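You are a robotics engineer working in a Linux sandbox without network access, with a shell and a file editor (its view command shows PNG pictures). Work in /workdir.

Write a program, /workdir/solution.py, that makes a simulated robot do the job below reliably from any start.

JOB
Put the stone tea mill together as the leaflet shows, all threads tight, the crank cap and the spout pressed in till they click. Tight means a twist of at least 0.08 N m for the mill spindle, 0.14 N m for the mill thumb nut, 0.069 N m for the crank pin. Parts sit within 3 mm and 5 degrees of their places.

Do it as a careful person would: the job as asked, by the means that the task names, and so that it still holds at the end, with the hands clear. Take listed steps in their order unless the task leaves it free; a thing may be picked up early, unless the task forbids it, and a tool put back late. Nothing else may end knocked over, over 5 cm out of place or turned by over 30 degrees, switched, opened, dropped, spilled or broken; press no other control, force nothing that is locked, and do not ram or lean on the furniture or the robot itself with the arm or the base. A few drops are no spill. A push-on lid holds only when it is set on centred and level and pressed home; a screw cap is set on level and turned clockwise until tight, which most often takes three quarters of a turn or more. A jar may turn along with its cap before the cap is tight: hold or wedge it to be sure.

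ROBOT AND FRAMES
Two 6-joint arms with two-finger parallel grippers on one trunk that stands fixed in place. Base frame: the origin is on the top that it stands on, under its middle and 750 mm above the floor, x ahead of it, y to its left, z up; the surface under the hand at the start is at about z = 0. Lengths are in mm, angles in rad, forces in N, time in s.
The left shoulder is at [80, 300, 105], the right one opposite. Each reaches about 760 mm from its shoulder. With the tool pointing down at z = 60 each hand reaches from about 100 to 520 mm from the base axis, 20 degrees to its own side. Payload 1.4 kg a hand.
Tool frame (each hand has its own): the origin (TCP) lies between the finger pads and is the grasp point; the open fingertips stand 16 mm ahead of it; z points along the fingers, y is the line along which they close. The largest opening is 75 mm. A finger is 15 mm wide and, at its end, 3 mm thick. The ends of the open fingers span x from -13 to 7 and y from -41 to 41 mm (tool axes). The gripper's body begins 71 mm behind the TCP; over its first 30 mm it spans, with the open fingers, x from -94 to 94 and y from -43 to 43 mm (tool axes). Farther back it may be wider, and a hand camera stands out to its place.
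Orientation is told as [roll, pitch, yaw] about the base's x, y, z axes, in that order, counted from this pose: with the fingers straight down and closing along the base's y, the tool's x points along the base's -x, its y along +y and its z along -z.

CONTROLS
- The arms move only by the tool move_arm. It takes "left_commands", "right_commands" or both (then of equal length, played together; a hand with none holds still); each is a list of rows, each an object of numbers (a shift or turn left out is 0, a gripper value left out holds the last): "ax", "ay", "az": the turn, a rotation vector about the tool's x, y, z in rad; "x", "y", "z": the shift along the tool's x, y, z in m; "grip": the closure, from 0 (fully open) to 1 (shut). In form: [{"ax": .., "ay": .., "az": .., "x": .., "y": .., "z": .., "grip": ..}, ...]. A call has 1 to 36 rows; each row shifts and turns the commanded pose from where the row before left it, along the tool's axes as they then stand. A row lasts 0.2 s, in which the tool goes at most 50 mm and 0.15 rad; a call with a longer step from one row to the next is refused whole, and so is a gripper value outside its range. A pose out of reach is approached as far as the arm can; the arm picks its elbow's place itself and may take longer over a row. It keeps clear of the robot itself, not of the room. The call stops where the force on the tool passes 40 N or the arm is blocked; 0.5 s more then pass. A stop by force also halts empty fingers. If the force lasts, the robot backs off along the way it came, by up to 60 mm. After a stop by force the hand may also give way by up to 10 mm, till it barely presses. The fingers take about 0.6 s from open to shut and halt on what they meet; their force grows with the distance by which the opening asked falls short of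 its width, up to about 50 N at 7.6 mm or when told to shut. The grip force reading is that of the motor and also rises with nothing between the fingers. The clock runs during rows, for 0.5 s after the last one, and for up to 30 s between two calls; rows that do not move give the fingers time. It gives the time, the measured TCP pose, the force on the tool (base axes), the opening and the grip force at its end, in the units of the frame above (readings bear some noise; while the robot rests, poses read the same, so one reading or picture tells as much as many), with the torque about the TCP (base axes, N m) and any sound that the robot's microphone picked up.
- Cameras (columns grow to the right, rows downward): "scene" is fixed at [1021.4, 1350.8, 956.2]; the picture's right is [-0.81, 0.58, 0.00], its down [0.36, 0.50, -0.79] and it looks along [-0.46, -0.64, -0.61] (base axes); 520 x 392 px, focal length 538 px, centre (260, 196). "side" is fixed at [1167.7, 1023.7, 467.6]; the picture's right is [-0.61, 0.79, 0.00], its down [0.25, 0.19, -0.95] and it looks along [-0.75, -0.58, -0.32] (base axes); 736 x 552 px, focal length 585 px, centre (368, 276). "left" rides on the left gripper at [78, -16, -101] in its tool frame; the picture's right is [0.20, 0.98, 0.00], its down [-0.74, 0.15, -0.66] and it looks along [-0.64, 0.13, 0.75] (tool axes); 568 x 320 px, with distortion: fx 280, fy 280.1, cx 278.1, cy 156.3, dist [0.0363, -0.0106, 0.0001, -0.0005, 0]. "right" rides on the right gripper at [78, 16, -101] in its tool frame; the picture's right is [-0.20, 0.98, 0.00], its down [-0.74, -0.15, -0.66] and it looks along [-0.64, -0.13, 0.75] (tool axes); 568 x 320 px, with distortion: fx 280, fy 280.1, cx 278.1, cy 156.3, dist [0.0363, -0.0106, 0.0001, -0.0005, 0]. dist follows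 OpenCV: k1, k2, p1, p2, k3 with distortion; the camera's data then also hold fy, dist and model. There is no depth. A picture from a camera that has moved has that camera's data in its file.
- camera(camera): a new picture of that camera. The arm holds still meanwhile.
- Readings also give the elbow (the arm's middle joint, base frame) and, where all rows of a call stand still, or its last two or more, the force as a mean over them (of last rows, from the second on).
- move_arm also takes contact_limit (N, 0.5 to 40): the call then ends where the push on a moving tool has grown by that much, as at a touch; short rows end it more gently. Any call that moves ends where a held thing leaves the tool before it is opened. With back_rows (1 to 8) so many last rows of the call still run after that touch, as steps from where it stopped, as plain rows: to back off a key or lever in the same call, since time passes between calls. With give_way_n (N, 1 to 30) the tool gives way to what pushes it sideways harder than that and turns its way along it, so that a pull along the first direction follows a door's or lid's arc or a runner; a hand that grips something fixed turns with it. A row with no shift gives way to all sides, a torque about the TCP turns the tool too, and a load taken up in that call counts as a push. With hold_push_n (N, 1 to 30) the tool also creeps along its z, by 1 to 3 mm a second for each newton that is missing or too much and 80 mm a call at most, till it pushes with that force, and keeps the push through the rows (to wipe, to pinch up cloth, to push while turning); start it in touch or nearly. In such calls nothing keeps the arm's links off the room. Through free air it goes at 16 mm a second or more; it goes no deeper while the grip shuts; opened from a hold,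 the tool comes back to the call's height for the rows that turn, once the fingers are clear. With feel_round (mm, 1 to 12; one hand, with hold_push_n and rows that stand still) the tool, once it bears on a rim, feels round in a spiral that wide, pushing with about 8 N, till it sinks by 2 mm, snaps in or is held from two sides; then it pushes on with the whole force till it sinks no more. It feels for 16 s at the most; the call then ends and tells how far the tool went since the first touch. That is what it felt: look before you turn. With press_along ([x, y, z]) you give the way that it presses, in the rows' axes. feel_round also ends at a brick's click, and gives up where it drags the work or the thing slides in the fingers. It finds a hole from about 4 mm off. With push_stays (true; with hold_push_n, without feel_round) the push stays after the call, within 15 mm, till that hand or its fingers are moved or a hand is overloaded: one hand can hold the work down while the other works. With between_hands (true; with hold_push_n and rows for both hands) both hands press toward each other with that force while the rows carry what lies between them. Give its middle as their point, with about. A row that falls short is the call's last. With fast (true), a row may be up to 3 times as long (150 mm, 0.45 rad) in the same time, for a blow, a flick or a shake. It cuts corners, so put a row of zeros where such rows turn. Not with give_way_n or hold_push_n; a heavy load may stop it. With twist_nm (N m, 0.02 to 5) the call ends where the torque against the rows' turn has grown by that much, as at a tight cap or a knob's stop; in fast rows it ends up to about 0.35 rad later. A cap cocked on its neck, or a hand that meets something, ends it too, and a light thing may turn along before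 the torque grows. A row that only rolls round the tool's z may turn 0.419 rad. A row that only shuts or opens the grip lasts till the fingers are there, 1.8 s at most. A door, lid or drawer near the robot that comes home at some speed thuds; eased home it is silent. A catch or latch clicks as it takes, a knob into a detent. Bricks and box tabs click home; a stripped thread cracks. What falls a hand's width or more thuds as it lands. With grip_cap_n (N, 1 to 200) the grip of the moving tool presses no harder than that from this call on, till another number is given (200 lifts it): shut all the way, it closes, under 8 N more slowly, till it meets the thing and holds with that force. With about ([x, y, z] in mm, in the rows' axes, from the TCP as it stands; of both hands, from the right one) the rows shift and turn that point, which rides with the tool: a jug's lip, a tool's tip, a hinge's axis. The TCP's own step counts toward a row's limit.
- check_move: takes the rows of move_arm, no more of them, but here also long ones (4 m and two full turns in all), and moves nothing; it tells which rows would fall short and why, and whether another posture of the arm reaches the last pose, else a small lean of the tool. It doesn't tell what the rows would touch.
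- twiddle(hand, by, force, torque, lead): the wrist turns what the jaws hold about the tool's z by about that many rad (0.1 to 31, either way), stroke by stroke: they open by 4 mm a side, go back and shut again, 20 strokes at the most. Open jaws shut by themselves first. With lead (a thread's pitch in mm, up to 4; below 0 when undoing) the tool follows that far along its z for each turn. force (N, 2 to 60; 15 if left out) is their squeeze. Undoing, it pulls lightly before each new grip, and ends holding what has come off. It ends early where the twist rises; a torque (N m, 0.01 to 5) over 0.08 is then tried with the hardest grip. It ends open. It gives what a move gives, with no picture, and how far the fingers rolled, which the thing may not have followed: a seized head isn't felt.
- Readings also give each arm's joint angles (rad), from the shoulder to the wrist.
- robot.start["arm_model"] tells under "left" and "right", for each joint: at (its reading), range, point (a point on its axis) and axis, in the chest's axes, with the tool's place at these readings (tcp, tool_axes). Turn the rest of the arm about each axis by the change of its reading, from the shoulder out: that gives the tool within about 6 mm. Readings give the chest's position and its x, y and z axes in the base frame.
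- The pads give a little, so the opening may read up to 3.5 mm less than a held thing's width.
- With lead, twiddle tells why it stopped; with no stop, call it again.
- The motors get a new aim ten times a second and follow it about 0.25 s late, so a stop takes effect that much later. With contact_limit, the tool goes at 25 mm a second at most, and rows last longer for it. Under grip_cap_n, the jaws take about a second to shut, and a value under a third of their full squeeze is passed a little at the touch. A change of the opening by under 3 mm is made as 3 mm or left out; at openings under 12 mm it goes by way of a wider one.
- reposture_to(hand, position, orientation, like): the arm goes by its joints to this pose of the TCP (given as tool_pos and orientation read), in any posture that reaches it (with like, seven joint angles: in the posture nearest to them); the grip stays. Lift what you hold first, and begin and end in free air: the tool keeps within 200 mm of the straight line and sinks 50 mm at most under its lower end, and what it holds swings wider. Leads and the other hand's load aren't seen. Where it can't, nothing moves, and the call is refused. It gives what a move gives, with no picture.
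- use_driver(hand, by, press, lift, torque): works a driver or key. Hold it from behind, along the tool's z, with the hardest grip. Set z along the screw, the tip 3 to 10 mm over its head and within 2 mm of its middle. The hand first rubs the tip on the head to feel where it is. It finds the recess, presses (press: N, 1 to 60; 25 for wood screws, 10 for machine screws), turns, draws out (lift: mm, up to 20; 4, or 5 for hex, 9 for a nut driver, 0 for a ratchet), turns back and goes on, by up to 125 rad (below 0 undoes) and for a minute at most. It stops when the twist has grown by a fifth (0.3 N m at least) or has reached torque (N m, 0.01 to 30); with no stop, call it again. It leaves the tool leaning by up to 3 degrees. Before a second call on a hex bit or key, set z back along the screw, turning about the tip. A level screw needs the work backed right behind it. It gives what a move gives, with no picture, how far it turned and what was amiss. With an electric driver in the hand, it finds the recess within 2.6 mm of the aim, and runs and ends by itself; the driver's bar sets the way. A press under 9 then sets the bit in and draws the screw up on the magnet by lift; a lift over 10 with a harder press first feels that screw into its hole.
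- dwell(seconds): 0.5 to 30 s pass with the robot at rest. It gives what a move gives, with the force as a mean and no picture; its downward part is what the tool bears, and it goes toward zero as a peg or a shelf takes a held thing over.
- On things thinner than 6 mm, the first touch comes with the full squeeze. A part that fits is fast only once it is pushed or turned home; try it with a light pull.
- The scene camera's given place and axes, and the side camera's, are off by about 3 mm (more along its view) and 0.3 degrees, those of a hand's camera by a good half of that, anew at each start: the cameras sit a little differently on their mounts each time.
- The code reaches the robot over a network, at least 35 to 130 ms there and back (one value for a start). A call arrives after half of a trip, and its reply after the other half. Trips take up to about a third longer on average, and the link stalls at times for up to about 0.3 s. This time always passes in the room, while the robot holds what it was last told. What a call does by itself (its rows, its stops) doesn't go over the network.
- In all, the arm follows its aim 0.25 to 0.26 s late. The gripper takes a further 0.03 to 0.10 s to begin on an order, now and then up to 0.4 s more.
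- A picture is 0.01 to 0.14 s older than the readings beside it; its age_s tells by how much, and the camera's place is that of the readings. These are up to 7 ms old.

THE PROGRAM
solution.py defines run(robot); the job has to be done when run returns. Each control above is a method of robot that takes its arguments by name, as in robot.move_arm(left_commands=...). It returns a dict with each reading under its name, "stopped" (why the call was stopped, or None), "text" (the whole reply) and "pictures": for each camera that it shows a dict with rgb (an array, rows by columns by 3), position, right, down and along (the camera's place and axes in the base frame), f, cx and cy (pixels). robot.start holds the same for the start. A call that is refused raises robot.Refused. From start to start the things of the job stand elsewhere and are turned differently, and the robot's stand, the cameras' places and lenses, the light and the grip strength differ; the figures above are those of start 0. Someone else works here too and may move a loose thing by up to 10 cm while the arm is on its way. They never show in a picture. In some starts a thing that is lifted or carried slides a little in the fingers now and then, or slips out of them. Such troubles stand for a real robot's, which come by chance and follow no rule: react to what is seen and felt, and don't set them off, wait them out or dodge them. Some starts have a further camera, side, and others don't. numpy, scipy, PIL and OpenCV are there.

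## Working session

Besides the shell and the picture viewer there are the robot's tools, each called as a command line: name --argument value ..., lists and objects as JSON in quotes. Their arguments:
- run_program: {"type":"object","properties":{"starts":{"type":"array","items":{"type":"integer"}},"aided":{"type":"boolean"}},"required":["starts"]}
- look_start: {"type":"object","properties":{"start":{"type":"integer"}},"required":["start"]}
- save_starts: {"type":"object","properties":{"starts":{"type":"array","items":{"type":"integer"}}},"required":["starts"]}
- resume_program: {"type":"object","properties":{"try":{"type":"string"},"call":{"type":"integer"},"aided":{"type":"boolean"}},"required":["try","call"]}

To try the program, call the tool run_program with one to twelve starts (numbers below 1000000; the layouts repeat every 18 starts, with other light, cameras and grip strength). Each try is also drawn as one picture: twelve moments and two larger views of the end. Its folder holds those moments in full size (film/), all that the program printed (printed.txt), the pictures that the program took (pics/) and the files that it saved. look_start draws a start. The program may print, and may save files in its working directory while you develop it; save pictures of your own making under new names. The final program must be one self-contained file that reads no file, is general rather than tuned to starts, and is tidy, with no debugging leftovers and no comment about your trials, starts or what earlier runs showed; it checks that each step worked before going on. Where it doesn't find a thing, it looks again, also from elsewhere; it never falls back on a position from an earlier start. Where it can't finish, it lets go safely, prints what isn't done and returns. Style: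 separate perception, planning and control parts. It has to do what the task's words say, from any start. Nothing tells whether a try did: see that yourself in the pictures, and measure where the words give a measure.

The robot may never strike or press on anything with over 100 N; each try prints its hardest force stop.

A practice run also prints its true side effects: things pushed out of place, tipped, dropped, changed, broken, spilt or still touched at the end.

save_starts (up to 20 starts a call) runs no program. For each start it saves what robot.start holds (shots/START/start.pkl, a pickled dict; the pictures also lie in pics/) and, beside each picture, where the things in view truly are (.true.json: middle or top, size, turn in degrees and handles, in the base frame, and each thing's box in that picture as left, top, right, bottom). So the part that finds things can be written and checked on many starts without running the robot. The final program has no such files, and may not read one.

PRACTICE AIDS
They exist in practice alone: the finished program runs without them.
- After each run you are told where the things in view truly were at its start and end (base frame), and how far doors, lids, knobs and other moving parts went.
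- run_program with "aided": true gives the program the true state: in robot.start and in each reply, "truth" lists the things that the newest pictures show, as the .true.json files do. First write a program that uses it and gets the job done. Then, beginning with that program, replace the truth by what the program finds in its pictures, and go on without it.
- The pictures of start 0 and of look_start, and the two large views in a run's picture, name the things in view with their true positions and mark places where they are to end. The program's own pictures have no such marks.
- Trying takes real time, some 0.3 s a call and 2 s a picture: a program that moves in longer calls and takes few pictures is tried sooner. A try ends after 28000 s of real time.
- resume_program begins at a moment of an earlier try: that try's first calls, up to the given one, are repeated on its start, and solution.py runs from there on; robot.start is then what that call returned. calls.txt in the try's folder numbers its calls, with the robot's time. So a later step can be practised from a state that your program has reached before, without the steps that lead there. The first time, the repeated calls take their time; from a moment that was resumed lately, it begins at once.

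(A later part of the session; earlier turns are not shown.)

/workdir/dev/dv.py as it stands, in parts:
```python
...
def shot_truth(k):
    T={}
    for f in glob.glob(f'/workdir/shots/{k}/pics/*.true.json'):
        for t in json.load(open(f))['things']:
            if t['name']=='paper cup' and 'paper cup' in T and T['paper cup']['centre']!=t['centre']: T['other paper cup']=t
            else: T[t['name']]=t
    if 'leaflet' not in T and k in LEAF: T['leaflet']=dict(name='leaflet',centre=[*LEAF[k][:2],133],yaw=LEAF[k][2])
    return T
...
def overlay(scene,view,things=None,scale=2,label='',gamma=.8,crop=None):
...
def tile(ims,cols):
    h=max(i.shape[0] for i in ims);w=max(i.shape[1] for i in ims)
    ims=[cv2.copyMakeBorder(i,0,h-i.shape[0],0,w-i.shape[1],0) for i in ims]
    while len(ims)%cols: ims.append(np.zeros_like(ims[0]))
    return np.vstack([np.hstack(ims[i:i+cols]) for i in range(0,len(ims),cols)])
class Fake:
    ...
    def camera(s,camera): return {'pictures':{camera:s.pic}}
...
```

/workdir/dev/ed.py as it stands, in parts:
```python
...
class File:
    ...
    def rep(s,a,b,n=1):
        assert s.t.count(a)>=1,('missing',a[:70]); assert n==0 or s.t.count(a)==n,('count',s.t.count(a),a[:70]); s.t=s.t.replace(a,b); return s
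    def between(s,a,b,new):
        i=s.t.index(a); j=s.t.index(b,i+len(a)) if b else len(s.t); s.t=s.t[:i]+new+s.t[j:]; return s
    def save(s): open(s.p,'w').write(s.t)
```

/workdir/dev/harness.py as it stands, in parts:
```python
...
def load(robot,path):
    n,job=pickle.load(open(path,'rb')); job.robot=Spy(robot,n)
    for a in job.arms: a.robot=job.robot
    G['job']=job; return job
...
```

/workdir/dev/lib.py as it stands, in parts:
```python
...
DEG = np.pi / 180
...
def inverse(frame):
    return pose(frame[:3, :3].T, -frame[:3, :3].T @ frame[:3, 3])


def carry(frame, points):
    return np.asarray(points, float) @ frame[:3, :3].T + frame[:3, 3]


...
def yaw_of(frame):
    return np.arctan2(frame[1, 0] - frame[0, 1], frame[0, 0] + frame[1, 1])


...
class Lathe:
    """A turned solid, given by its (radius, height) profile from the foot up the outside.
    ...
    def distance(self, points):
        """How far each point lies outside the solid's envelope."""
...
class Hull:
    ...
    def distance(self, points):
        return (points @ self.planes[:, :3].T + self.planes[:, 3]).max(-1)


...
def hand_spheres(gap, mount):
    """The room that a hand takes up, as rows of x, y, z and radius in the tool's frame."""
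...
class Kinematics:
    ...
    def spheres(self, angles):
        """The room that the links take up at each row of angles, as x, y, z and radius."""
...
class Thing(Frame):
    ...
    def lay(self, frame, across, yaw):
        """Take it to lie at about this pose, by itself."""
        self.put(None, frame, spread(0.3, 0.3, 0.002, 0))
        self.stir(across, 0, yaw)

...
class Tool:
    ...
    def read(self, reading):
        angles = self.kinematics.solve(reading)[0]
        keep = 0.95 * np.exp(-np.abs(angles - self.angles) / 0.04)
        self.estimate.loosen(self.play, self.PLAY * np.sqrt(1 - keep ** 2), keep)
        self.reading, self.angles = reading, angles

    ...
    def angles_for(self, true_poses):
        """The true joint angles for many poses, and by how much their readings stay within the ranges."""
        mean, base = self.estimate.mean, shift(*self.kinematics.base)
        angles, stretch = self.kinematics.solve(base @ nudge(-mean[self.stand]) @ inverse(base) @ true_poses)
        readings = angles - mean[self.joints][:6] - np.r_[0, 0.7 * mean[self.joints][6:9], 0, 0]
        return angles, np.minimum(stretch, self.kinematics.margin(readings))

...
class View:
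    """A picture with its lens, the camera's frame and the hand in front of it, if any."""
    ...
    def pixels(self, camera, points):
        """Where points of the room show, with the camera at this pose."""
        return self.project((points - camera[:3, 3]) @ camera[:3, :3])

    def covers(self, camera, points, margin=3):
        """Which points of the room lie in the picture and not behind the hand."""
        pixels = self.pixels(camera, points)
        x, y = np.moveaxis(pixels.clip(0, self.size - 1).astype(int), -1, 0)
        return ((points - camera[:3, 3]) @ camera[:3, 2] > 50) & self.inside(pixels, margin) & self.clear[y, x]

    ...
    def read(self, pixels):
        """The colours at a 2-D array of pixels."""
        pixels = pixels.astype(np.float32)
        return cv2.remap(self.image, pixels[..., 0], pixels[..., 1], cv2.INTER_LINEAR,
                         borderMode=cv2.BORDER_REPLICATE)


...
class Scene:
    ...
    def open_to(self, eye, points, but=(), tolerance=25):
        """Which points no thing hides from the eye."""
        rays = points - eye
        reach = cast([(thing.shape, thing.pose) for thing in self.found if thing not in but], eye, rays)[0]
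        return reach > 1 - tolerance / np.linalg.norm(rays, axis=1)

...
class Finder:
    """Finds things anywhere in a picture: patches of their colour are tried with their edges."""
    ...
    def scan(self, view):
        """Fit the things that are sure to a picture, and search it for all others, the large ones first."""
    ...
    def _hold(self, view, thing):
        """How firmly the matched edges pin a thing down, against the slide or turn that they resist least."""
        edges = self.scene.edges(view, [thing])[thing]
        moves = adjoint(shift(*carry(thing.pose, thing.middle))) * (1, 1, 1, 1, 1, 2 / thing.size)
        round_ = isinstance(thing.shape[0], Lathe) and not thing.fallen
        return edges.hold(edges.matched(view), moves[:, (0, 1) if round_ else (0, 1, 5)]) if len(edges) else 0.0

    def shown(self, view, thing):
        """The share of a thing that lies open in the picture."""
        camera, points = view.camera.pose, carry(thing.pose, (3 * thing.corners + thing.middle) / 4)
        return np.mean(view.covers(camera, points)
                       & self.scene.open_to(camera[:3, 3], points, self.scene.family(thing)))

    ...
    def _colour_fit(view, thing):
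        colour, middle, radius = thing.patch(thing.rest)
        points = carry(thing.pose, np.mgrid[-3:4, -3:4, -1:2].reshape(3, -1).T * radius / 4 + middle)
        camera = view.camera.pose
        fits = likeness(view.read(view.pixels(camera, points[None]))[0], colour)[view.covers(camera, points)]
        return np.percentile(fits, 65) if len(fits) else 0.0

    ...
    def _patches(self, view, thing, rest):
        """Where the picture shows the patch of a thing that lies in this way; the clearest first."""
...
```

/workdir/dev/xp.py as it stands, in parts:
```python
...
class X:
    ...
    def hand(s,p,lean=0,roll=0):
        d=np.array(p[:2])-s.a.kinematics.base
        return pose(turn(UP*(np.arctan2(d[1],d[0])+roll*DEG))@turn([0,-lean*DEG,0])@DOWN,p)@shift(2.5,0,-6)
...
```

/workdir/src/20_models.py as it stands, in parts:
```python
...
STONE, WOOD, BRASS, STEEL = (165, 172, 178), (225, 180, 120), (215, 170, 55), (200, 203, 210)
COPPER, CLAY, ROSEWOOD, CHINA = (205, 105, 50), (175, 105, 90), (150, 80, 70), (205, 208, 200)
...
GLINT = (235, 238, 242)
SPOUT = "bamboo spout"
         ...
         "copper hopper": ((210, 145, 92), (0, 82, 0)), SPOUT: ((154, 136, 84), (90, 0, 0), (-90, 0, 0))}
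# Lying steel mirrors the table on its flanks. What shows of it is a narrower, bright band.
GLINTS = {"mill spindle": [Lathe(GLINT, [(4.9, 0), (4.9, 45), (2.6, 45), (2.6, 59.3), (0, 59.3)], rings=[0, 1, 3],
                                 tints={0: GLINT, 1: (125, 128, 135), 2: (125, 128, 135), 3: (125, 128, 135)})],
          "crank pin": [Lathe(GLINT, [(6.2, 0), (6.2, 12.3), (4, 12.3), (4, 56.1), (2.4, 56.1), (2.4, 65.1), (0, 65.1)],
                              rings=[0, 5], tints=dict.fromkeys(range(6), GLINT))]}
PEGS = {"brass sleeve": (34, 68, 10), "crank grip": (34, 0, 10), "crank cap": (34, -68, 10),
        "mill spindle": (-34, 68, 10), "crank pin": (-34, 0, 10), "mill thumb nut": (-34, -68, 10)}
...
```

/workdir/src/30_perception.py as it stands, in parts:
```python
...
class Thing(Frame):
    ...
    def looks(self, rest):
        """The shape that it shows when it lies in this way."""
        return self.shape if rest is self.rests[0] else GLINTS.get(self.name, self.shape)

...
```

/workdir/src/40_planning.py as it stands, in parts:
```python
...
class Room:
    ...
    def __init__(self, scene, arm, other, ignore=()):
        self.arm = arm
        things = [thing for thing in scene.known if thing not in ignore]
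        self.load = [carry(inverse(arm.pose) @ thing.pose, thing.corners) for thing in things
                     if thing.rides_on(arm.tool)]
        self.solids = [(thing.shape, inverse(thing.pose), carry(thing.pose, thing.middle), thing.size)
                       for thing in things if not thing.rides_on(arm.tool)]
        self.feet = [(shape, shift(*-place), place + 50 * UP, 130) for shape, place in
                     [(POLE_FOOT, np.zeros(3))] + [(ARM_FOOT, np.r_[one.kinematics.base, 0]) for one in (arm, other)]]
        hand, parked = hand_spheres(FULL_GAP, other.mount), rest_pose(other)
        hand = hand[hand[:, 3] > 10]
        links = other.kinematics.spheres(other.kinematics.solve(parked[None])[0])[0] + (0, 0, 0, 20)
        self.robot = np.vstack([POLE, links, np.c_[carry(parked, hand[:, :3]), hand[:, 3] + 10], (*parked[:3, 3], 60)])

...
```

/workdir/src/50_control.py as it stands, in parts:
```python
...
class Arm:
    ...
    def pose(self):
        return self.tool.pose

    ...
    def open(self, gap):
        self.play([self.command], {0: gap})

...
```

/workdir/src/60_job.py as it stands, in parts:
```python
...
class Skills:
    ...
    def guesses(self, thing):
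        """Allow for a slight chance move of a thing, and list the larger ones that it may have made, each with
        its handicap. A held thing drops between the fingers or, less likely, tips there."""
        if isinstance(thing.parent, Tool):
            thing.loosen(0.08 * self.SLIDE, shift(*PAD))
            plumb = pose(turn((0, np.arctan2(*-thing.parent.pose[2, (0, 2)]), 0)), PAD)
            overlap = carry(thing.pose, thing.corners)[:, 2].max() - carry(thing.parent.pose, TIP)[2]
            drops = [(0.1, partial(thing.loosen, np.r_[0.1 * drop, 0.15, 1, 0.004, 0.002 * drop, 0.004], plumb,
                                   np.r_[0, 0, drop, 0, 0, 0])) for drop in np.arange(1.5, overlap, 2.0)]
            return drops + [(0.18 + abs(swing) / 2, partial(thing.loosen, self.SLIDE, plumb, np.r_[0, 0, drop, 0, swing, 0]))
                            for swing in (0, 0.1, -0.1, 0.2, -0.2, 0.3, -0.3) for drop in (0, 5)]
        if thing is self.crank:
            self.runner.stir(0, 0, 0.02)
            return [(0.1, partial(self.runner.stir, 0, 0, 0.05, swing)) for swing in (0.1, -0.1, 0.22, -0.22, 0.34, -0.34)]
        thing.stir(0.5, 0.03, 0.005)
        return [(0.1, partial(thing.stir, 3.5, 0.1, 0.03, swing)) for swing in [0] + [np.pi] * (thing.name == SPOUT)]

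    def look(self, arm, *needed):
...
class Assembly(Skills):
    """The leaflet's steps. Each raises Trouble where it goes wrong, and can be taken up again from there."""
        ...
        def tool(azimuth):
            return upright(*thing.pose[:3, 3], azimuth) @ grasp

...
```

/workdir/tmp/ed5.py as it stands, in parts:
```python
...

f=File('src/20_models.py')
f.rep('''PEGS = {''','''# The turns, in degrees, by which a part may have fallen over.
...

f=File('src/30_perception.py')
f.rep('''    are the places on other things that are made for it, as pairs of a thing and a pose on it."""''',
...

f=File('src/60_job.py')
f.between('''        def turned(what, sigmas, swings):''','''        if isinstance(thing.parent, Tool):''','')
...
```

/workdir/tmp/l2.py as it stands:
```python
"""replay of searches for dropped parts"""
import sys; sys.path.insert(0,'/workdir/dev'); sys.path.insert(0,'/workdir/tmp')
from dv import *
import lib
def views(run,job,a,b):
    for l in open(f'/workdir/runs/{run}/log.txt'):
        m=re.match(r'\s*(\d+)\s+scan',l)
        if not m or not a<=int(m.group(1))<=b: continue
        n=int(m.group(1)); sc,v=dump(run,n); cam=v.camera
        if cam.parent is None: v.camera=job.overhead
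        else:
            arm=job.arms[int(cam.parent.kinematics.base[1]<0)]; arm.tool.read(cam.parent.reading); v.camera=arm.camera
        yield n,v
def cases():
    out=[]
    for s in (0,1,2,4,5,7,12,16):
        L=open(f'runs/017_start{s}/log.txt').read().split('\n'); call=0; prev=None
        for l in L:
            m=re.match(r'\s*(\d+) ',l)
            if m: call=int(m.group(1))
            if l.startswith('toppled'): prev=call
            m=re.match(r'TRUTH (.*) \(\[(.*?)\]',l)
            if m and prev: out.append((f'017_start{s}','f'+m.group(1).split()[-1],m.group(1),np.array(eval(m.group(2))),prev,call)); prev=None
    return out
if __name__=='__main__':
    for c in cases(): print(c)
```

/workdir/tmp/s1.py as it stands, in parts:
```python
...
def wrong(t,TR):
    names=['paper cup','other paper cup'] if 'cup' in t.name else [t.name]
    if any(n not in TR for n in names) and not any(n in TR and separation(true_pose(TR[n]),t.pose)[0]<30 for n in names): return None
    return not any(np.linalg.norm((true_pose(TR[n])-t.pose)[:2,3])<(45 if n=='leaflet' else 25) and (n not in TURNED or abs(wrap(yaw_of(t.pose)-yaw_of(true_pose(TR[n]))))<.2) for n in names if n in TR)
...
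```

View /workdir/tmp/a.png

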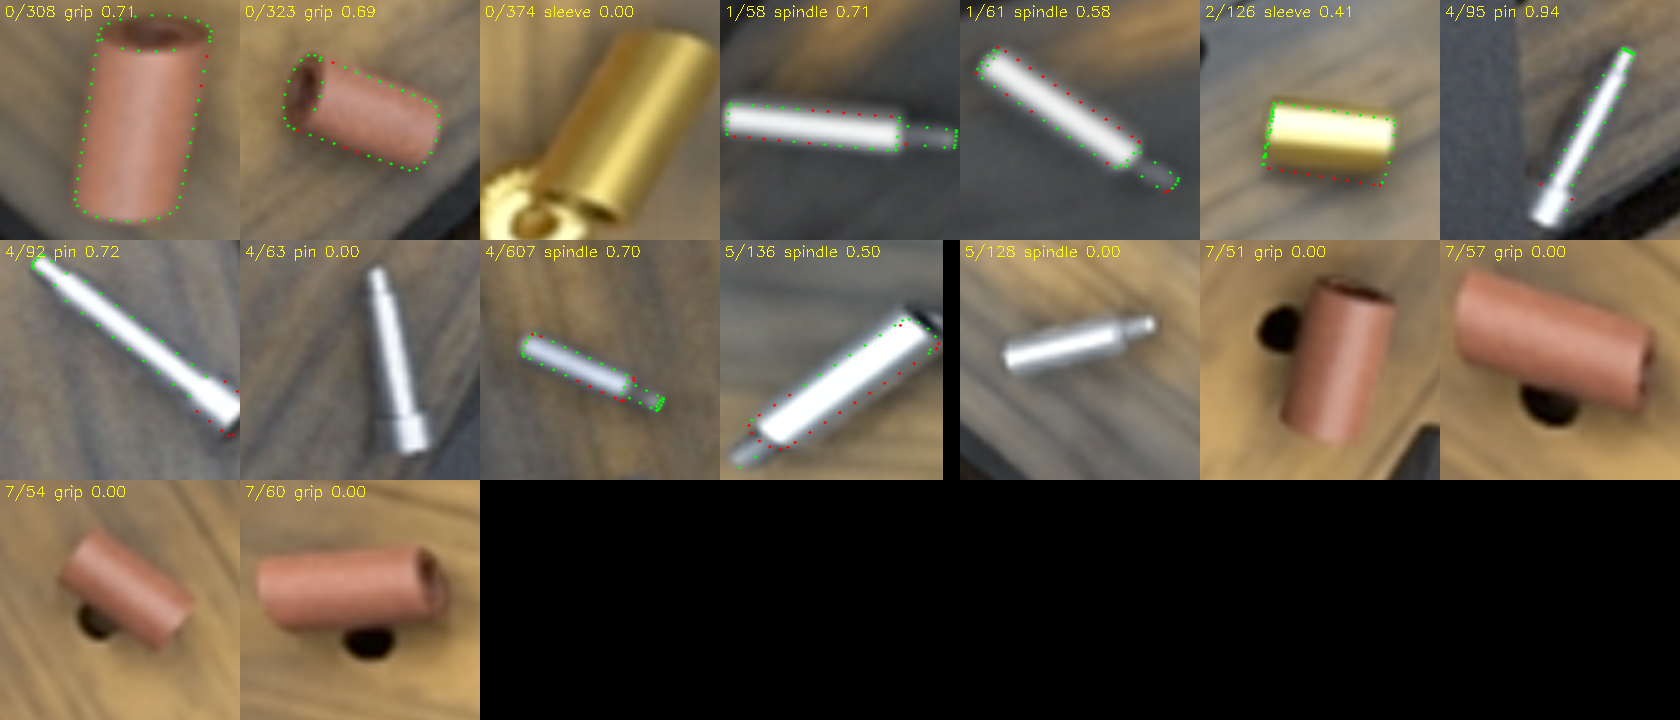

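```bash
cd /workdir && python3 - <<'P'
import sys; sys.path.insert(0,'dev')
from ed import File
f=File('src/20_models.py')
f.rep("[(4.9, 0), (4.9, 45), (2.6, 45), (2.6, 59.3), (0, 59.3)]","[(4, 0), (4, 45), (2.2, 45), (2.2, 59.3), (0, 59.3)]")
f.rep("[(6.2, 0), (6.2, 12.3), (4, 12.3), (4, 56.1), (2.4, 56.1), (2.4, 65.1), (0, 65.1)]","[(5.3, 0), (5.3, 12), (3.5, 12), (3.5, 56), (2.1, 56), (2.1, 65), (0, 65)]")
f.save()
P
./build.sh; cat > tmp/l5.py <<'P'
import sys; sys.path.insert(0,'/workdir/dev'); sys.path.insert(0,'/workdir/tmp')
from dv import *
import l2
_adopt=Finder._adopt
def adopt(F,v,t,fr):
    r=_adopt(F,v,t,fr)
    if t.name==NAME and np.linalg.norm((carry(t.pose,t.middle)-C)[:2])<30: print('     adopt',carry(t.pose,t.middle),t.fallen,'fit%.2f col%.2f hold%.2f shown%.2f'%(r,F._colour_fit(v,t),F._hold(v,t),F.shown(v,t)),'yaw%.0f'%(yaw_of(t.pose@inverse(t.rest))/DEG))
    return r
Finder._adopt=adopt
for run,state,name,c,a,b in l2.cases():
    if f'{run[9:]}{state}' not in sys.argv[1:]: continue
    job=pickle.load(open(f'runs/{run}/{state}.state','rb'))[1]; NAME=name; C=c
    for t in job.scene.things.values(): t.anchor=None
    th=job.scene[name]; th.anchor=c
    for n,v in l2.views(run,job,a,b):
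        P=v.camera.pose; d=np.linalg.norm(P[:3,3]-c)
        if not v.covers(P,c[None],15)[0] or d>620: continue
        u=v.pixels(P,c); ps=job.finder._patches(v,th,th.rests[1]); dd=np.linalg.norm((ps-c)[:,:2],axis=1)
        print(run,n,'d%.0f'%d,'rgb',v.read(u[None,None])[0,0].round(),'patch rank',dd.argmin() if len(dd) else None,dd.min(initial=999).round(),'open',job.scene.open_to(P[:3,3],c[None],[th]))
        job.finder.scan(v); print('   ->',th.trust,th.trust and carry(th.pose,th.middle)); th.trust=0
P
OMP_NUM_THREADS=1 python3 tmp/l5.py 7fgrip 5fspindle 2fsleeve 4fpin
```

```text
017_start2 126 d494 rgb [255. 255. 224.] patch rank 0 10.0 open [ True]
     adopt [426.66 239.18  19.9 ] False fit0.30 col0.44 hold0.21 shown1.00 yaw0
     adopt [436.13 228.22  19.9 ] False fit0.33 col0.32 hold0.40 shown1.00 yaw0
     adopt [434.9  240.97  10.73] True fit0.49 col0.31 hold0.44 shown1.00 yaw53
     adopt [435.1  241.03  10.73] True fit0.49 col0.33 hold0.43 shown1.00 yaw-126
     adopt [435.02 240.97  10.73] True fit0.51 col0.32 hold0.47 shown1.00 yaw53
     adopt [435.17 240.98  10.73] True fit0.49 col0.32 hold0.44 shown1.00 yaw-127
     adopt [435.02 240.97  10.73] True fit0.51 col0.32 hold0.47 shown1.00 yaw53
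   -> 1 [435.02 240.97  10.73]
017_start4 63 d563 rgb [55. 51. 46.] patch rank 0 9.0 open [ True]
     adopt [241.07  61.31  32.55] False fit0.27 col0.44 hold0.26 shown0.92 yaw0
     adopt [219.26  50.92  32.54] False fit0.25 col0.28 hold0.33 shown1.00 yaw0
     adopt [250.28  37.79   7.56] True fit0.00 col0.97 hold0.25 shown0.50 yaw-49
     adopt [250.3   37.81   7.56] True fit0.00 col0.97 hold0.25 shown0.50 yaw-49
     adopt [249.67  38.28   7.56] True fit0.00 col0.97 hold0.94 shown0.54 yaw130
     adopt [249.71  38.27   7.56] True fit0.00 col0.97 hold0.94 shown0.54 yaw130
   -> 0 0
017_start4 92 d526 rgb [78. 75. 74.] patch rank 1 19.0 open [ True]
     adopt [246.    39.92   7.56] True fit0.52 col0.93 hold0.28 shown1.00 yaw-49
     adopt [247.26  38.53   7.53] True fit0.77 col0.93 hold0.54 shown1.00 yaw130
     adopt [246.01  40.01   7.56] True fit0.52 col0.93 hold0.28 shown1.00 yaw-49
     adopt [247.28  38.52   7.53] True fit0.77 col0.93 hold0.54 shown1.00 yaw130
     adopt [247.28  38.52   7.53] True fit0.77 col0.93 hold0.54 shown1.00 yaw130
   -> 2 [247.28  38.52   7.53]
017_start4 95 d507 rgb [47. 45. 44.] patch rank 0 16.0 open [ True]
     adopt [238.49  61.37  32.53] False fit0.33 col0.47 hold0.35 shown1.00 yaw0
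     adopt [238.46  60.99  32.53] False fit0.33 col0.47 hold0.38 shown1.00 yaw0
     adopt [249.37  38.54   7.56] True fit0.59 col0.96 hold0.35 shown0.79 yaw-46
     adopt [248.78  38.8    7.56] True fit0.99 col0.95 hold0.95 shown0.79 yaw129
     adopt [249.39  38.54   7.56] True fit0.57 col0.96 hold0.33 shown0.79 yaw-46
     adopt [248.91  38.88   7.56] True fit0.96 col0.96 hold0.82 shown0.79 yaw129
     adopt [248.78  38.8    7.56] True fit0.99 col0.95 hold0.95 shown0.79 yaw129
   -> 2 [248.78  38.8    7.56]
017_start5 128 d508 rgb [83. 79. 71.] patch rank 0 17.0 open [ True]
     adopt [ 215.76 -187.49   29.63] False fit0.29 col0.23 hold0.39 shown1.00 yaw0
     adopt [ 218.46 -197.16    6.84] True fit0.82 col0.92 hold0.60 shown1.00 yaw-46
     adopt [ 217.76 -196.38    6.84] True fit0.76 col0.92 hold0.53 shown1.00 yaw134
     adopt [ 217.72 -196.45    6.84] True fit0.77 col0.93 hold0.54 shown1.00 yaw134
     adopt [ 218.47 -197.14    6.84] True fit0.77 col0.92 hold0.54 shown1.00 yaw-46
     adopt [ 218.46 -197.16    6.84] True fit0.82 col0.92 hold0.60 shown1.00 yaw-46
   -> 2 [ 218.46 -197.16    6.84]
017_start5 136 d502 rgb [88. 95. 97.] patch rank 0 15.0 open [ True]
     adopt [ 213.34 -188.88    6.82] True fit0.71 col0.86 hold0.49 shown0.97 yaw134
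     adopt [ 214.54 -189.96    6.84] True fit0.56 col0.86 hold0.40 shown0.91 yaw-48
     adopt [ 213.3  -188.83    6.81] True fit0.70 col0.86 hold0.49 shown0.97 yaw134
     adopt [ 213.38 -188.93    6.81] True fit0.65 col0.86 hold0.43 shown1.00 yaw133
     adopt [ 213.34 -188.88    6.82] True fit0.71 col0.86 hold0.49 shown0.97 yaw134
   -> 2 [ 213.34 -188.88    6.82]
017_start7 51 d447 rgb [122.  70.  50.] patch rank 0 13.0 open [ True]
     adopt [ 420.72 -166.06   22.  ] False fit0.27 col0.53 hold0.27 shown1.00 yaw0
     adopt [ 425.29 -184.26   22.01] False fit0.26 col0.52 hold0.13 shown0.88 yaw0
     adopt [ 418.56 -182.06   11.78] True fit0.22 col0.29 hold0.07 shown1.00 yaw-74
     adopt [ 418.16 -182.87   11.77] True fit0.25 col0.25 hold0.20 shown1.00 yaw-71
     adopt [ 417.91 -183.19   11.77] True fit0.26 col0.23 hold0.30 shown1.00 yaw110
     adopt [ 418.18 -182.88   11.77] True fit0.23 col0.25 hold0.29 shown1.00 yaw-70
   -> 0 0
017_start7 54 d498 rgb [154.  95.  74.] patch rank 1 10.0 open [ True]
     adopt [ 428.93 -190.8    21.99] False fit0.42 col0.55 hold0.25 shown1.00 yaw0
     adopt [ 423.92 -180.19   22.  ] False fit0.36 col0.54 hold0.27 shown1.00 yaw0
     adopt [ 417.99 -184.65   11.79] True fit0.39 col0.24 hold0.49 shown1.00 yaw114
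     adopt [ 417.96 -184.56   11.79] True fit0.39 col0.24 hold0.49 shown1.00 yaw-66
     adopt [ 417.94 -184.32   11.79] True fit0.47 col0.25 hold0.50 shown1.00 yaw113
     adopt [ 417.91 -184.21   11.79] True fit0.50 col0.25 hold0.51 shown1.00 yaw-67
   -> 0 0
017_start7 57 d472 rgb [163.  98.  75.] patch rank 1 10.0 open [ True]
     adopt [ 428.92 -195.65   22.  ] False fit0.30 col0.53 hold0.27 shown1.00 yaw0
     adopt [ 423.61 -178.17   22.  ] False fit0.26 col0.50 hold0.30 shown1.00 yaw0
     adopt [ 427.   -187.78   11.8 ] True fit0.31 col0.80 hold0.24 shown1.00 yaw-42
     adopt [ 426.34 -187.95   11.79] True fit0.34 col0.76 hold0.35 shown1.00 yaw131
     adopt [ 433.11 -180.43   11.8 ] True fit0.36 col0.92 hold0.18 shown1.00 yaw173
     adopt [ 422.11 -183.39   11.79] True fit0.41 col0.54 hold0.51 shown1.00 yaw125
   -> 0 0
017_start7 60 d575 rgb [146.  85.  63.] patch rank 0 9.0 open [ True]
     adopt [ 433.23 -197.84   22.  ] False fit0.32 col0.53 hold0.36 shown1.00 yaw0
     adopt [ 421.4  -183.73   22.  ] False fit0.24 col0.53 hold0.26 shown1.00 yaw0
     adopt [ 420.32 -183.96   11.79] True fit0.34 col0.41 hold0.21 shown1.00 yaw117
     adopt [ 426.27 -188.83   11.79] True fit0.49 col0.63 hold0.32 shown1.00 yaw-40
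     adopt [ 423.83 -190.78   11.8 ] True fit0.20 col0.45 hold0.11 shown1.00 yaw133
     adopt [ 420.4  -184.     11.79] True fit0.30 col0.41 hold0.34 shown1.00 yaw117
   -> 0 0
```

```bash
cd /workdir && cat > tmp/l6.py <<'P'
import sys; sys.path.insert(0,'/workdir/dev'); sys.path.insert(0,'/workdir/tmp')
from dv import *
import l2
_adopt=Finder._adopt; ims=[]
def adopt(F,v,t,fr):
    def pic(l):
        c=carry(t.pose,t.middle); u=v.pixels(v.camera.pose,C); r=max(24,1.6*t.size*v.focal[0]/np.linalg.norm(C-v.camera.pose[:3,3]))
        ims.append(overlay(F.scene,v,[t],100/r,l,crop=list(np.r_[np.maximum(u-r,0),u+r])))
    ok=t.name==NAME and np.linalg.norm((carry(fr,t.middle)-C)[:2])<30 and fr[2,2]<.5
    if ok: st=F.scene.state; t.lay(fr,20,.1); t.trust=1; pic('pre'); F.scene.state=st
    r=_adopt(F,v,t,fr)
    if ok: pic('%d %.2f'%(N,r))
    return r
Finder._adopt=adopt
for run,state,name,c,a,b in l2.cases():
    if f'{run[9:]}{state}' not in sys.argv[1:]: continue
    job=pickle.load(open(f'runs/{run}/{state}.state','rb'))[1]; NAME=name; C=c
    for t in job.scene.things.values(): t.anchor=None
    th=job.scene[name]; th.anchor=c
    for N,v in l2.views(run,job,a,b):
        P=v.camera.pose; d=np.linalg.norm(P[:3,3]-c)
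        if not v.covers(P,c[None],15)[0] or d>620: continue
        job.finder.scan(v); th.trust=0
cv2.imwrite('tmp/a.png',tile(ims,8))
P
OMP_NUM_THREADS=1 python3 tmp/l6.py 7fgrip; cat tmp/s1_new.txt | tail -n +12
```

```text
014_start47 done after 11/10 false {'spout?': 5} END ['sieve?'] cpu25
015_start48 done after 6/6 false {'bowl?': 3, 'sieve?': 1} END [] cpu19
015_start49 done after 8/8 false {'leaflet?': 8} END ['leaflet?X'] cpu36
```

View /workdir/tmp/a.png

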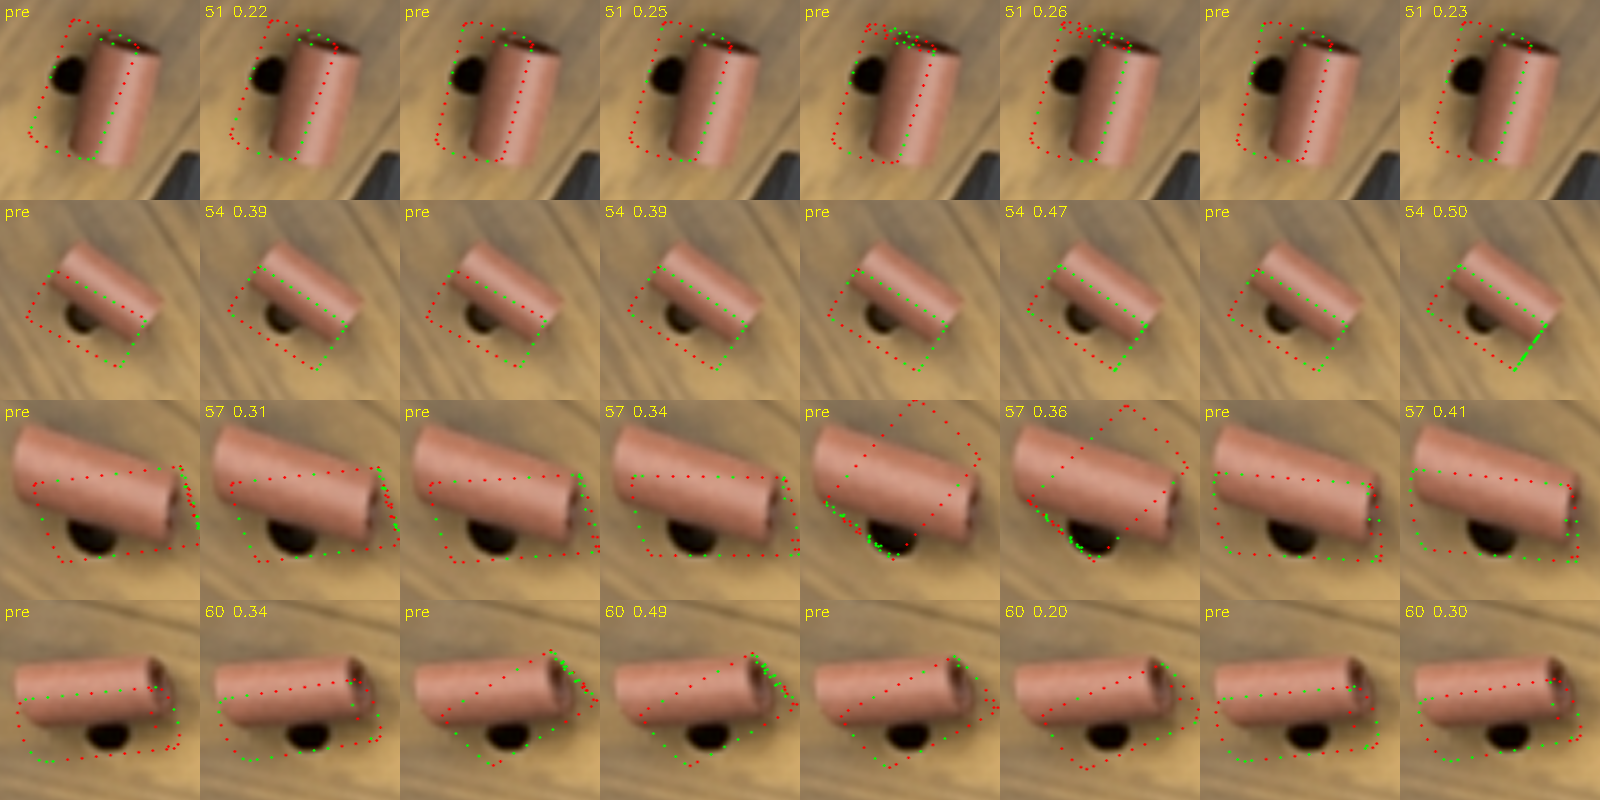

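```bash
cd /workdir && python3 - <<'P'
import sys; sys.path.insert(0,'dev')
from ed import File
f=File('src/20_models.py')
f.between('# Lying steel mirrors','PEGS = {','''# Lying steel mirrors the table on its flanks and shows only as a bright band; rosewood stands out only by its hue.
LYING_LOOKS = {
    "mill spindle": [Lathe(STEEL, [(4, 0), (4, 45), (2.2, 45), (2.2, 59.3), (0, 59.3)], rings=[0, 1, 3],
                           tints=dict(enumerate([GLINT] + [(125, 128, 135)] * 3)))],
    "crank pin": [Lathe(STEEL, [(5.3, 0), (5.3, 12), (3.5, 12), (3.5, 56), (2.1, 56), (2.1, 65), (0, 65)],
                        rings=[0, 5], tints=dict.fromkeys(range(6), GLINT))],
    "crank grip": [Lathe(ROSEWOOD, [(11.8, 0), (11.8, 44), (0, 44)], tints=dict.fromkeys(range(2), (92, 50, 64)))]}
''')
f.save()
f=File('src/30_perception.py'); f.rep("GLINTS.get","LYING_LOOKS.get"); f.save()
f=File('src/60_job.py')
f.rep('''        return [(0.1, partial(thing.stir, 3.5, 0.1, 0.03, swing)) for swing in [0] + [np.pi] * (thing.name == SPOUT)]
''','''        swings = (0, np.pi) if thing.name == SPOUT or thing.fallen else (0,)
        return [(0.1, partial(thing.stir, 3.5, 0.1, 0.03, swing)) for swing in swings]
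''')
f.save()
P
./build.sh; OMP_NUM_THREADS=1 python3 tmp/l5.py 7fgrip 0fgrip | grep -v False; cat tmp/s1_new.txt | tail -n +15
```

```text
017_start0 308 d407 rgb [173. 119. 101.] patch rank 1 5.0 open [ True]
     adopt [225.09  96.93  11.78] True fit0.92 col0.87 hold0.87 shown1.00 yaw-138
     adopt [225.07  96.91  11.78] True fit0.92 col0.87 hold0.87 shown1.00 yaw42
     adopt [225.09  96.92  11.78] True fit0.92 col0.87 hold0.87 shown1.00 yaw-138
     adopt [225.07  96.93  11.78] True fit0.92 col0.87 hold0.87 shown1.00 yaw42
     adopt [225.09  96.93  11.78] True fit0.92 col0.87 hold0.87 shown1.00 yaw-138
   -> 2 [225.09  96.93  11.78]
017_start0 323 d480 rgb [166. 110.  90.] patch rank 0 5.0 open [ True]
     adopt [225.16  97.41  11.78] True fit0.88 col0.93 hold0.71 shown1.00 yaw-137
     adopt [225.09  97.31  11.78] True fit0.91 col0.93 hold0.82 shown1.00 yaw43
     adopt [225.16  97.42  11.78] True fit0.88 col0.93 hold0.71 shown1.00 yaw-137
     adopt [225.06  97.32  11.78] True fit0.91 col0.93 hold0.82 shown1.00 yaw43
     adopt [225.09  97.31  11.78] True fit0.91 col0.93 hold0.82 shown1.00 yaw43
   -> 2 [225.09  97.31  11.78]
017_start7 51 d447 rgb [122.  70.  50.] patch rank 0 13.0 open [ True]
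     adopt [ 432.34 -183.1    11.79] True fit0.57 col0.86 hold0.50 shown1.00 yaw-68
     adopt [ 432.34 -183.08   11.79] True fit0.55 col0.86 hold0.50 shown1.00 yaw112
     adopt [ 432.57 -183.55   11.79] True fit0.64 col0.85 hold0.50 shown0.97 yaw-67
     adopt [ 432.58 -183.54   11.79] True fit0.64 col0.85 hold0.50 shown0.97 yaw112
     adopt [ 432.57 -183.55   11.79] True fit0.64 col0.85 hold0.50 shown0.97 yaw-67
   -> 1 [ 432.57 -183.55   11.79]
017_start7 54 d498 rgb [154.  95.  74.] patch rank 1 10.0 open [ True]
     adopt [ 430.73 -178.97   11.79] True fit0.84 col0.90 hold0.84 shown1.00 yaw111
     adopt [ 431.03 -179.01   11.79] True fit0.75 col0.90 hold0.52 shown1.00 yaw-66
     adopt [ 431.05 -179.05   11.79] True fit0.75 col0.90 hold0.52 shown1.00 yaw114
     adopt [ 431.07 -178.99   11.79] True fit0.74 col0.90 hold0.51 shown1.00 yaw-66
     adopt [ 430.73 -178.97   11.79] True fit0.84 col0.90 hold0.84 shown1.00 yaw111
   -> 2 [ 430.73 -178.97   11.79]
017_start7 57 d472 rgb [162.  98.  75.] patch rank 1 10.0 open [ True]
     adopt [ 430.81 -179.11   11.79] True fit0.82 col0.89 hold0.68 shown1.00 yaw113
     adopt [ 430.8  -179.11   11.78] True fit0.82 col0.89 hold0.68 shown1.00 yaw-67
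     adopt [ 430.82 -179.12   11.78] True fit0.82 col0.90 hold0.68 shown1.00 yaw-67
     adopt [ 430.84 -179.16   11.79] True fit0.82 col0.90 hold0.68 shown1.00 yaw113
     adopt [ 430.82 -179.12   11.78] True fit0.82 col0.90 hold0.68 shown1.00 yaw-67
   -> 2 [ 430.82 -179.12   11.78]
017_start7 60 d575 rgb [145.  85.  63.] patch rank 0 9.0 open [ True]
     adopt [ 430.68 -179.38   11.8 ] True fit0.86 col0.91 hold0.74 shown1.00 yaw-69
     adopt [ 430.76 -179.35   11.79] True fit0.87 col0.91 hold0.75 shown1.00 yaw112
     adopt [ 430.73 -179.35   11.79] True fit0.86 col0.91 hold0.74 shown1.00 yaw-69
     adopt [ 430.73 -179.35   11.79] True fit0.87 col0.91 hold0.75 shown1.00 yaw112
     adopt [ 430.73 -179.35   11.79] True fit0.87 col0.91 hold0.75 shown1.00 yaw112
   -> 2 [ 430.73 -179.35   11.79]
015_start50 done after 5/7 false {} END [] cpu23
```

```bash
cd /workdir && export OMP_NUM_THREADS=1; timeout 560 python3 tmp/p7.py 1 2 0 1 2 3 4 5 6 7 8 9 10 11 12 13 14 15 16 17; cat tmp/s1_new.txt | tail -n +15
```

```text
0 swing21 | spout:2.2,2.1,6.5r t13
1 nut:0.9,1.0,FAIL(169,277) | grip:0.5,0.3,FAIL(316,37) | swing0 | sieve:0.9,0.5,FAIL(143,358) | spout:3.9r,5.3r,4.9r t16
2 swing0 t15
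3 swing21 | spout:4.6r,4.0,4.6r t14
4 swing39 | spout:3.6,6.0r,5.3r t11
5 nut:0.9,1.2,4.1r | swing36 | spout:4.5r,4.5r,4.5r t14
6 swing42 | spout:2.9,4.7r,8.0r t13
7 swing0 t12
8 swing0 | spout:2.6,1.7,9.8 t14
9 stone:0.8,1.2,FAIL(515,834) | swing39 t9
10 swing0 t14
11 swing0 | spout:1.7,FAIL(195,-339),1.7 t12
12 swing0 | spout:4.4r,1.7,2.8 t18
13 swing0 | spout:6.0r,6.4,5.1r t18
14 swing30 | spout:2.8,6.1r,5.1 t13
15 swing0 | spout:1.9,5.4r,1.8 t16
16 swing0 t13
17 nut:0.9,FAIL(167,223),0.9 | swing0 t14
015_start50 done after 5/7 false {} END [] cpu23
015_start51 done after 8/19 false {'stone?': 2} END ['leaflet-'] cpu37
015_start52 done after 10/10 false {'leaflet?': 7, 'stone?': 2, 'board?': 1} END ['cup-'] cpu44
015_start53 done after 5/7 false {'leaflet?': 7} END ['leaflet?X'] cpu25
015_start54 done after 3/5 false {} END [] cpu17
015_start55 done after 4/9 false {} END [] cpu24
015_start56 done after 21/20 false {'spout?': 11} END ['spout?X'] cpu63
015_start57 done after 5/10 false {'spout?': 3} END [] cpu21
015_start58 done after 5/6 false {} END [] cpu21
```

```bash
cd /workdir && cat > tmp/c1.py <<'P'
import sys; sys.path.insert(0,'/workdir/dev')
from dv import *
job=pickle.load(open('runs/017_start16/t49.state','rb'))[1]
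a=job.arms[1]; T=a.aim; print(T, a.tool.angles_for(T[None]))
room=job.planner.room(a); hand=hand_spheres(75,a.mount); P=np.c_[carry(T,hand[:,:3]),hand[:,3]]
L=a.kinematics.spheres(a.tool.angles_for(T[None])[0])[0]; P=np.vstack([P,L]); P=P[P[:,3]>10]
D=np.linalg.norm(P[:,None,:3]-room.robot[:,:3],axis=-1)-P[:,None,3]-room.robot[:,3]
for k in np.argsort(D,axis=None)[:8]:
    i,j=np.unravel_index(k,D.shape); print(D[i,j].round(),P[i],room.robot[j],j)
print(room.robot[12:24])
for sh,tl,_,_ in room.feet: print(np.min([s.distance(carry(tl,P[:,:3]))-P[:,3] for s in sh]))
P
python3 tmp/c1.py; cat tmp/s1_new.txt | tail -n +24
```

```text
[[ -0.41  -0.87   0.29 176.16]
 [ -0.71   0.5    0.5  239.54]
 [ -0.57   0.    -0.82  33.01]
 [  0.     0.     0.     1.  ]] (array([[1.4 , 0.77, 1.19, 0.6 , 1.76, 0.31]]), array([0.96]))
3.0 [148.11 270.84 139.87  24.  ] [ 60.08 300.13 168.03  70.  ] 12
7.0 [136.63 250.99 123.8   24.  ] [ 60.08 300.13 168.03  70.  ] 12
19.0 [124.34 229.71 106.59  24.  ] [ 60.08 300.13 168.03  70.  ] 12
21.0 [141.65 187.5  192.79  50.  ] [ 60.08 300.13 168.03  70.  ] 12
24.0 [161.25 213.59 152.45  40.  ] [ 60.08 300.13 168.03  70.  ] 12
28.0 [152.65 198.68 177.02  40.  ] [ 60.08 300.13 168.03  70.  ] 12
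31.0 [141.65 187.5  192.79  50.  ] [ 41.36 293.32 230.96  70.  ] 13
32.0 [139.98 177.52 208.26  50.  ] [ 60.08 300.13 168.03  70.  ] 12
[[ 60.08 300.13 168.03  70.  ]
 [ 41.36 293.32 230.96  70.  ]
 [ 22.65 286.51 293.89  70.  ]
 [  3.93 279.7  356.82  70.  ]
 [ 49.48 296.27 397.15  70.  ]
 [ 95.04 312.85 437.48  70.  ]
 [140.59 329.43 477.81  70.  ]
 [186.14 346.01 518.14  70.  ]
 [199.45 350.85 506.26  70.  ]
 [212.76 355.69 494.38  70.  ]
 [226.07 360.54 482.51  70.  ]
 [239.37 365.38 470.63  70.  ]]
105.57905121664447
-36.24708542044245
7.0201470817648755
015_start59 done after 3/5 false {} END [] cpu16
```

```bash
cd /workdir && sed -i 's/\[0\])\[0\] + (0, 0, 0, 20)/[0])[0] + (0, 0, 0, 6)/' src/40_planning.py && grep -n "(0, 0, 0, 6)" src/40_planning.py && ./build.sh && export OMP_NUM_THREADS=1; timeout 560 python3 tmp/p7.py 1 2 0 1 2 3 4 5 6 7 8 9 10 11 12 13 14 15 16 17 | grep FAIL; cat tmp/s1_new.txt | tail -n +25; cat tmp/m1.py
```

```text
119:        links = other.kinematics.spheres(other.kinematics.solve(parked[None])[0])[0] + (0, 0, 0, 6)
1 nut:0.9,1.0,FAIL(169,277) | grip:0.5,0.3,FAIL(316,37) | swing0 | sieve:0.9,0.5,FAIL(143,358) | spout:3.9r,5.3r,4.3r t17
9 stone:0.8,1.2,FAIL(515,834) | swing39 t10
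11 swing0 | spout:1.7,FAIL(195,-339),1.7 t11
17 nut:0.9,FAIL(167,223),0.9 | swing0 t15
017_start0 done after 3/5 false {} END ['leaflet-'] cpu18
017_start1 done after 4/5 false {} END [] cpu16
017_start2 done after 24/23 false {'spout!': 22, 'leaflet?': 14} END ['leaflet?X', 'hopper?', 'spout!X'] cpu43
017_start4 done after 9/9 false {'sieve?': 3} END [] cpu31
017_start5 done after 4/8 false {} END [] cpu21
017_start7 done after 2/7 false {} END [] cpu12
017_start12 done after 11/19 false {'leaflet?': 19, 'base?': 3} END ['leaflet?X'] cpu48
017_start16 done after 6/12 false {'stone?': 4} END [] cpu25
import sys; sys.path.insert(0,'/workdir/dev')
from harness import *
from mock import Mock
k=int(sys.argv[1]); d=f'/workdir/tmp/mock_start{k}'; os.system(f'rm -rf {d}'); os.makedirs(d); os.chdir(d); G['dump']=False
m=Mock(k); job=fresh(m); t0=time.time()
job.run(); print(m.verdict(),time.time()-t0)
```

```bash
cd /workdir && ls shots | tr '\n' ' '; cat > tmp/s3.py <<'P'
import sys; sys.path.insert(0,'/workdir/dev'); sys.path.insert(0,'/workdir/tmp')
from s1 import *
for k in sorted(map(int,os.listdir('shots')))[int(sys.argv[1])::2]:
    job=Assembly(Fake(k)); TR=shot_truth(k); TR.setdefault('leaflet',shot_truth(k%18).get('leaflet')); t0=time.process_time()
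    job.finder.scan(View(job.robot.start['pictures']['scene'],job.overhead))
    print(k,' '.join(t.name.split()[-1]+'-?!'[t.trust]+({True:'X',False:'',None:'~'}[wrong(t,TR)] if t.trust else '') for t in job.scene.things.values() if t.name in PATCHES and t.name not in PEGS),'%.1f'%(time.process_time()-t0),flush=True)
P
export OMP_NUM_THREADS=1; python3 tmp/s3.py 0 > tmp/o0.txt & python3 tmp/s3.py 1 > tmp/o1.txt; wait; sort -n tmp/o0.txt tmp/o1.txt
```

```text
0 1 10 11 12 13 14 15 16 17 2 3 4 5 6 7 8 9 0 base! board! stone? hopper? lid? bowl? sieve?X spout? cup? leaflet! cup? 7.8
1 base! board! stone? hopper? lid? bowl? sieve? spout? cup- leaflet! cup- 7.7
2 base? board! stone? hopper- lid? bowl? sieve? spout? cup?~ leaflet?X cup- 7.3
3 base! board! stone? hopper? lid? bowl? sieve? spout?X cup? leaflet! cup? 8.2
4 base! board! stone? hopper? lid? bowl?X sieve?X spout? cup? leaflet! cup- 7.8
5 base! board! stone? hopper? lid? bowl- sieve? spout? cup- leaflet! cup- 6.7
6 base! board! stone? hopper? lid? bowl? sieve? spout? cup? leaflet! cup- 8.0
7 base! board! stone! hopper! lid! bowl? sieve? spout! cup- leaflet! cup- 7.6
8 base? board! stone? hopper- lid? bowl? sieve? spout- cup?~ leaflet- cup? 8.0
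9 base! board! stone? hopper? lid? bowl- sieve? spout? cup? leaflet! cup- 7.5
10 base! board! stone?X hopper! lid! bowl? sieve? spout? cup- leaflet- cup- 7.9
12 base! board! stone- hopper? lid? bowl- sieve?X spout? cup- leaflet? cup- 7.2
14 base! board! stone? hopper? lid? bowl? sieve? spout? cup? leaflet- cup? 7.3
16 base! board! stone?X hopper? lid? bowl? sieve- spout? cup- leaflet! cup- 7.6Traceback (most recent call last):
  File "/workdir/tmp/s3.py", line 6, in <module>
    print(k,' '.join(t.name.split()[-1]+'-?!'[t.trust]+({True:'X',False:'',None:'~'}[wrong(t,TR)] if t.trust else '') for t in job.scene.things.values() if t.name in PATCHES and t.name not in PEGS),'%.1f'%(time.process_time()-t0),flush=True)
            ~~~~~~~~^^^^^^^^^^^^^^^^^^^^^^^^^^^^^^^^^^^^^^^^^^^^^^^^^^^^^^^^^^^^^^^^^^^^^^^^^^^^^^^^^^^^^^^^^^^^^^^^^^^^^^^^^^^^^^^^^^^^^^^^^^^^^^^^^^^^^^^^^^^^^^^^^^^^^^^^^^^^^^^^^^^^^^^^^^^^^^^^^
  File "/workdir/tmp/s3.py", line 6, in <genexpr>
    print(k,' '.join(t.name.split()[-1]+'-?!'[t.trust]+({True:'X',False:'',None:'~'}[wrong(t,TR)] if t.trust else '') for t in job.scene.things.values() if t.name in PATCHES and t.name not in PEGS),'%.1f'%(time.process_time()-t0),flush=True)
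                                                                                     ~~~~~^^^^^^
  File "/workdir/tmp/s1.py", line 17, in wrong
    return not any(np.linalg.norm((true_pose(TR[n])-t.pose)[:2,3])<(45 if n=='leaflet' else 25) and (n not in TURNED or abs(wrap(yaw_of(t.pose)-yaw_of(true_pose(TR[n]))))<.2) for n in names if n in TR)
               ~~~^^^^^^^^^^^^^^^^^^^^^^^^^^^^^^^^^^^^^^^^^^^^^^^^^^^^^^^^^^^^^^^^^^^^^^^^^^^^^^^^^^^^^^^^^^^^^^^^^^^^^^^^^^^^^^^^^^^^^^^^^^^^^^^^^^^^^^^^^^^^^^^^^^^^^^^^^^^^^^^^^^^^^^^^^^^^^^^^^^^^^^^
  File "/workdir/tmp/s1.py", line 17, in <genexpr>
    return not any(np.linalg.norm((true_pose(TR[n])-t.pose)[:2,3])<(45 if n=='leaflet' else 25) and (n not in TURNED or abs(wrap(yaw_of(t.pose)-yaw_of(true_pose(TR[n]))))<.2) for n in names if n in TR)
                                   ~~~~~~~~~^^^^^^^
  File "/workdir/dev/dv.py", line 8, in true_pose
    T=upright(*t['centre'],np.radians(t['yaw']))@shift(z=-HEIGHT[t['name']]/2)
               ~^^^^^^^^^^
TypeError: 'NoneType' object is not subscriptable
```

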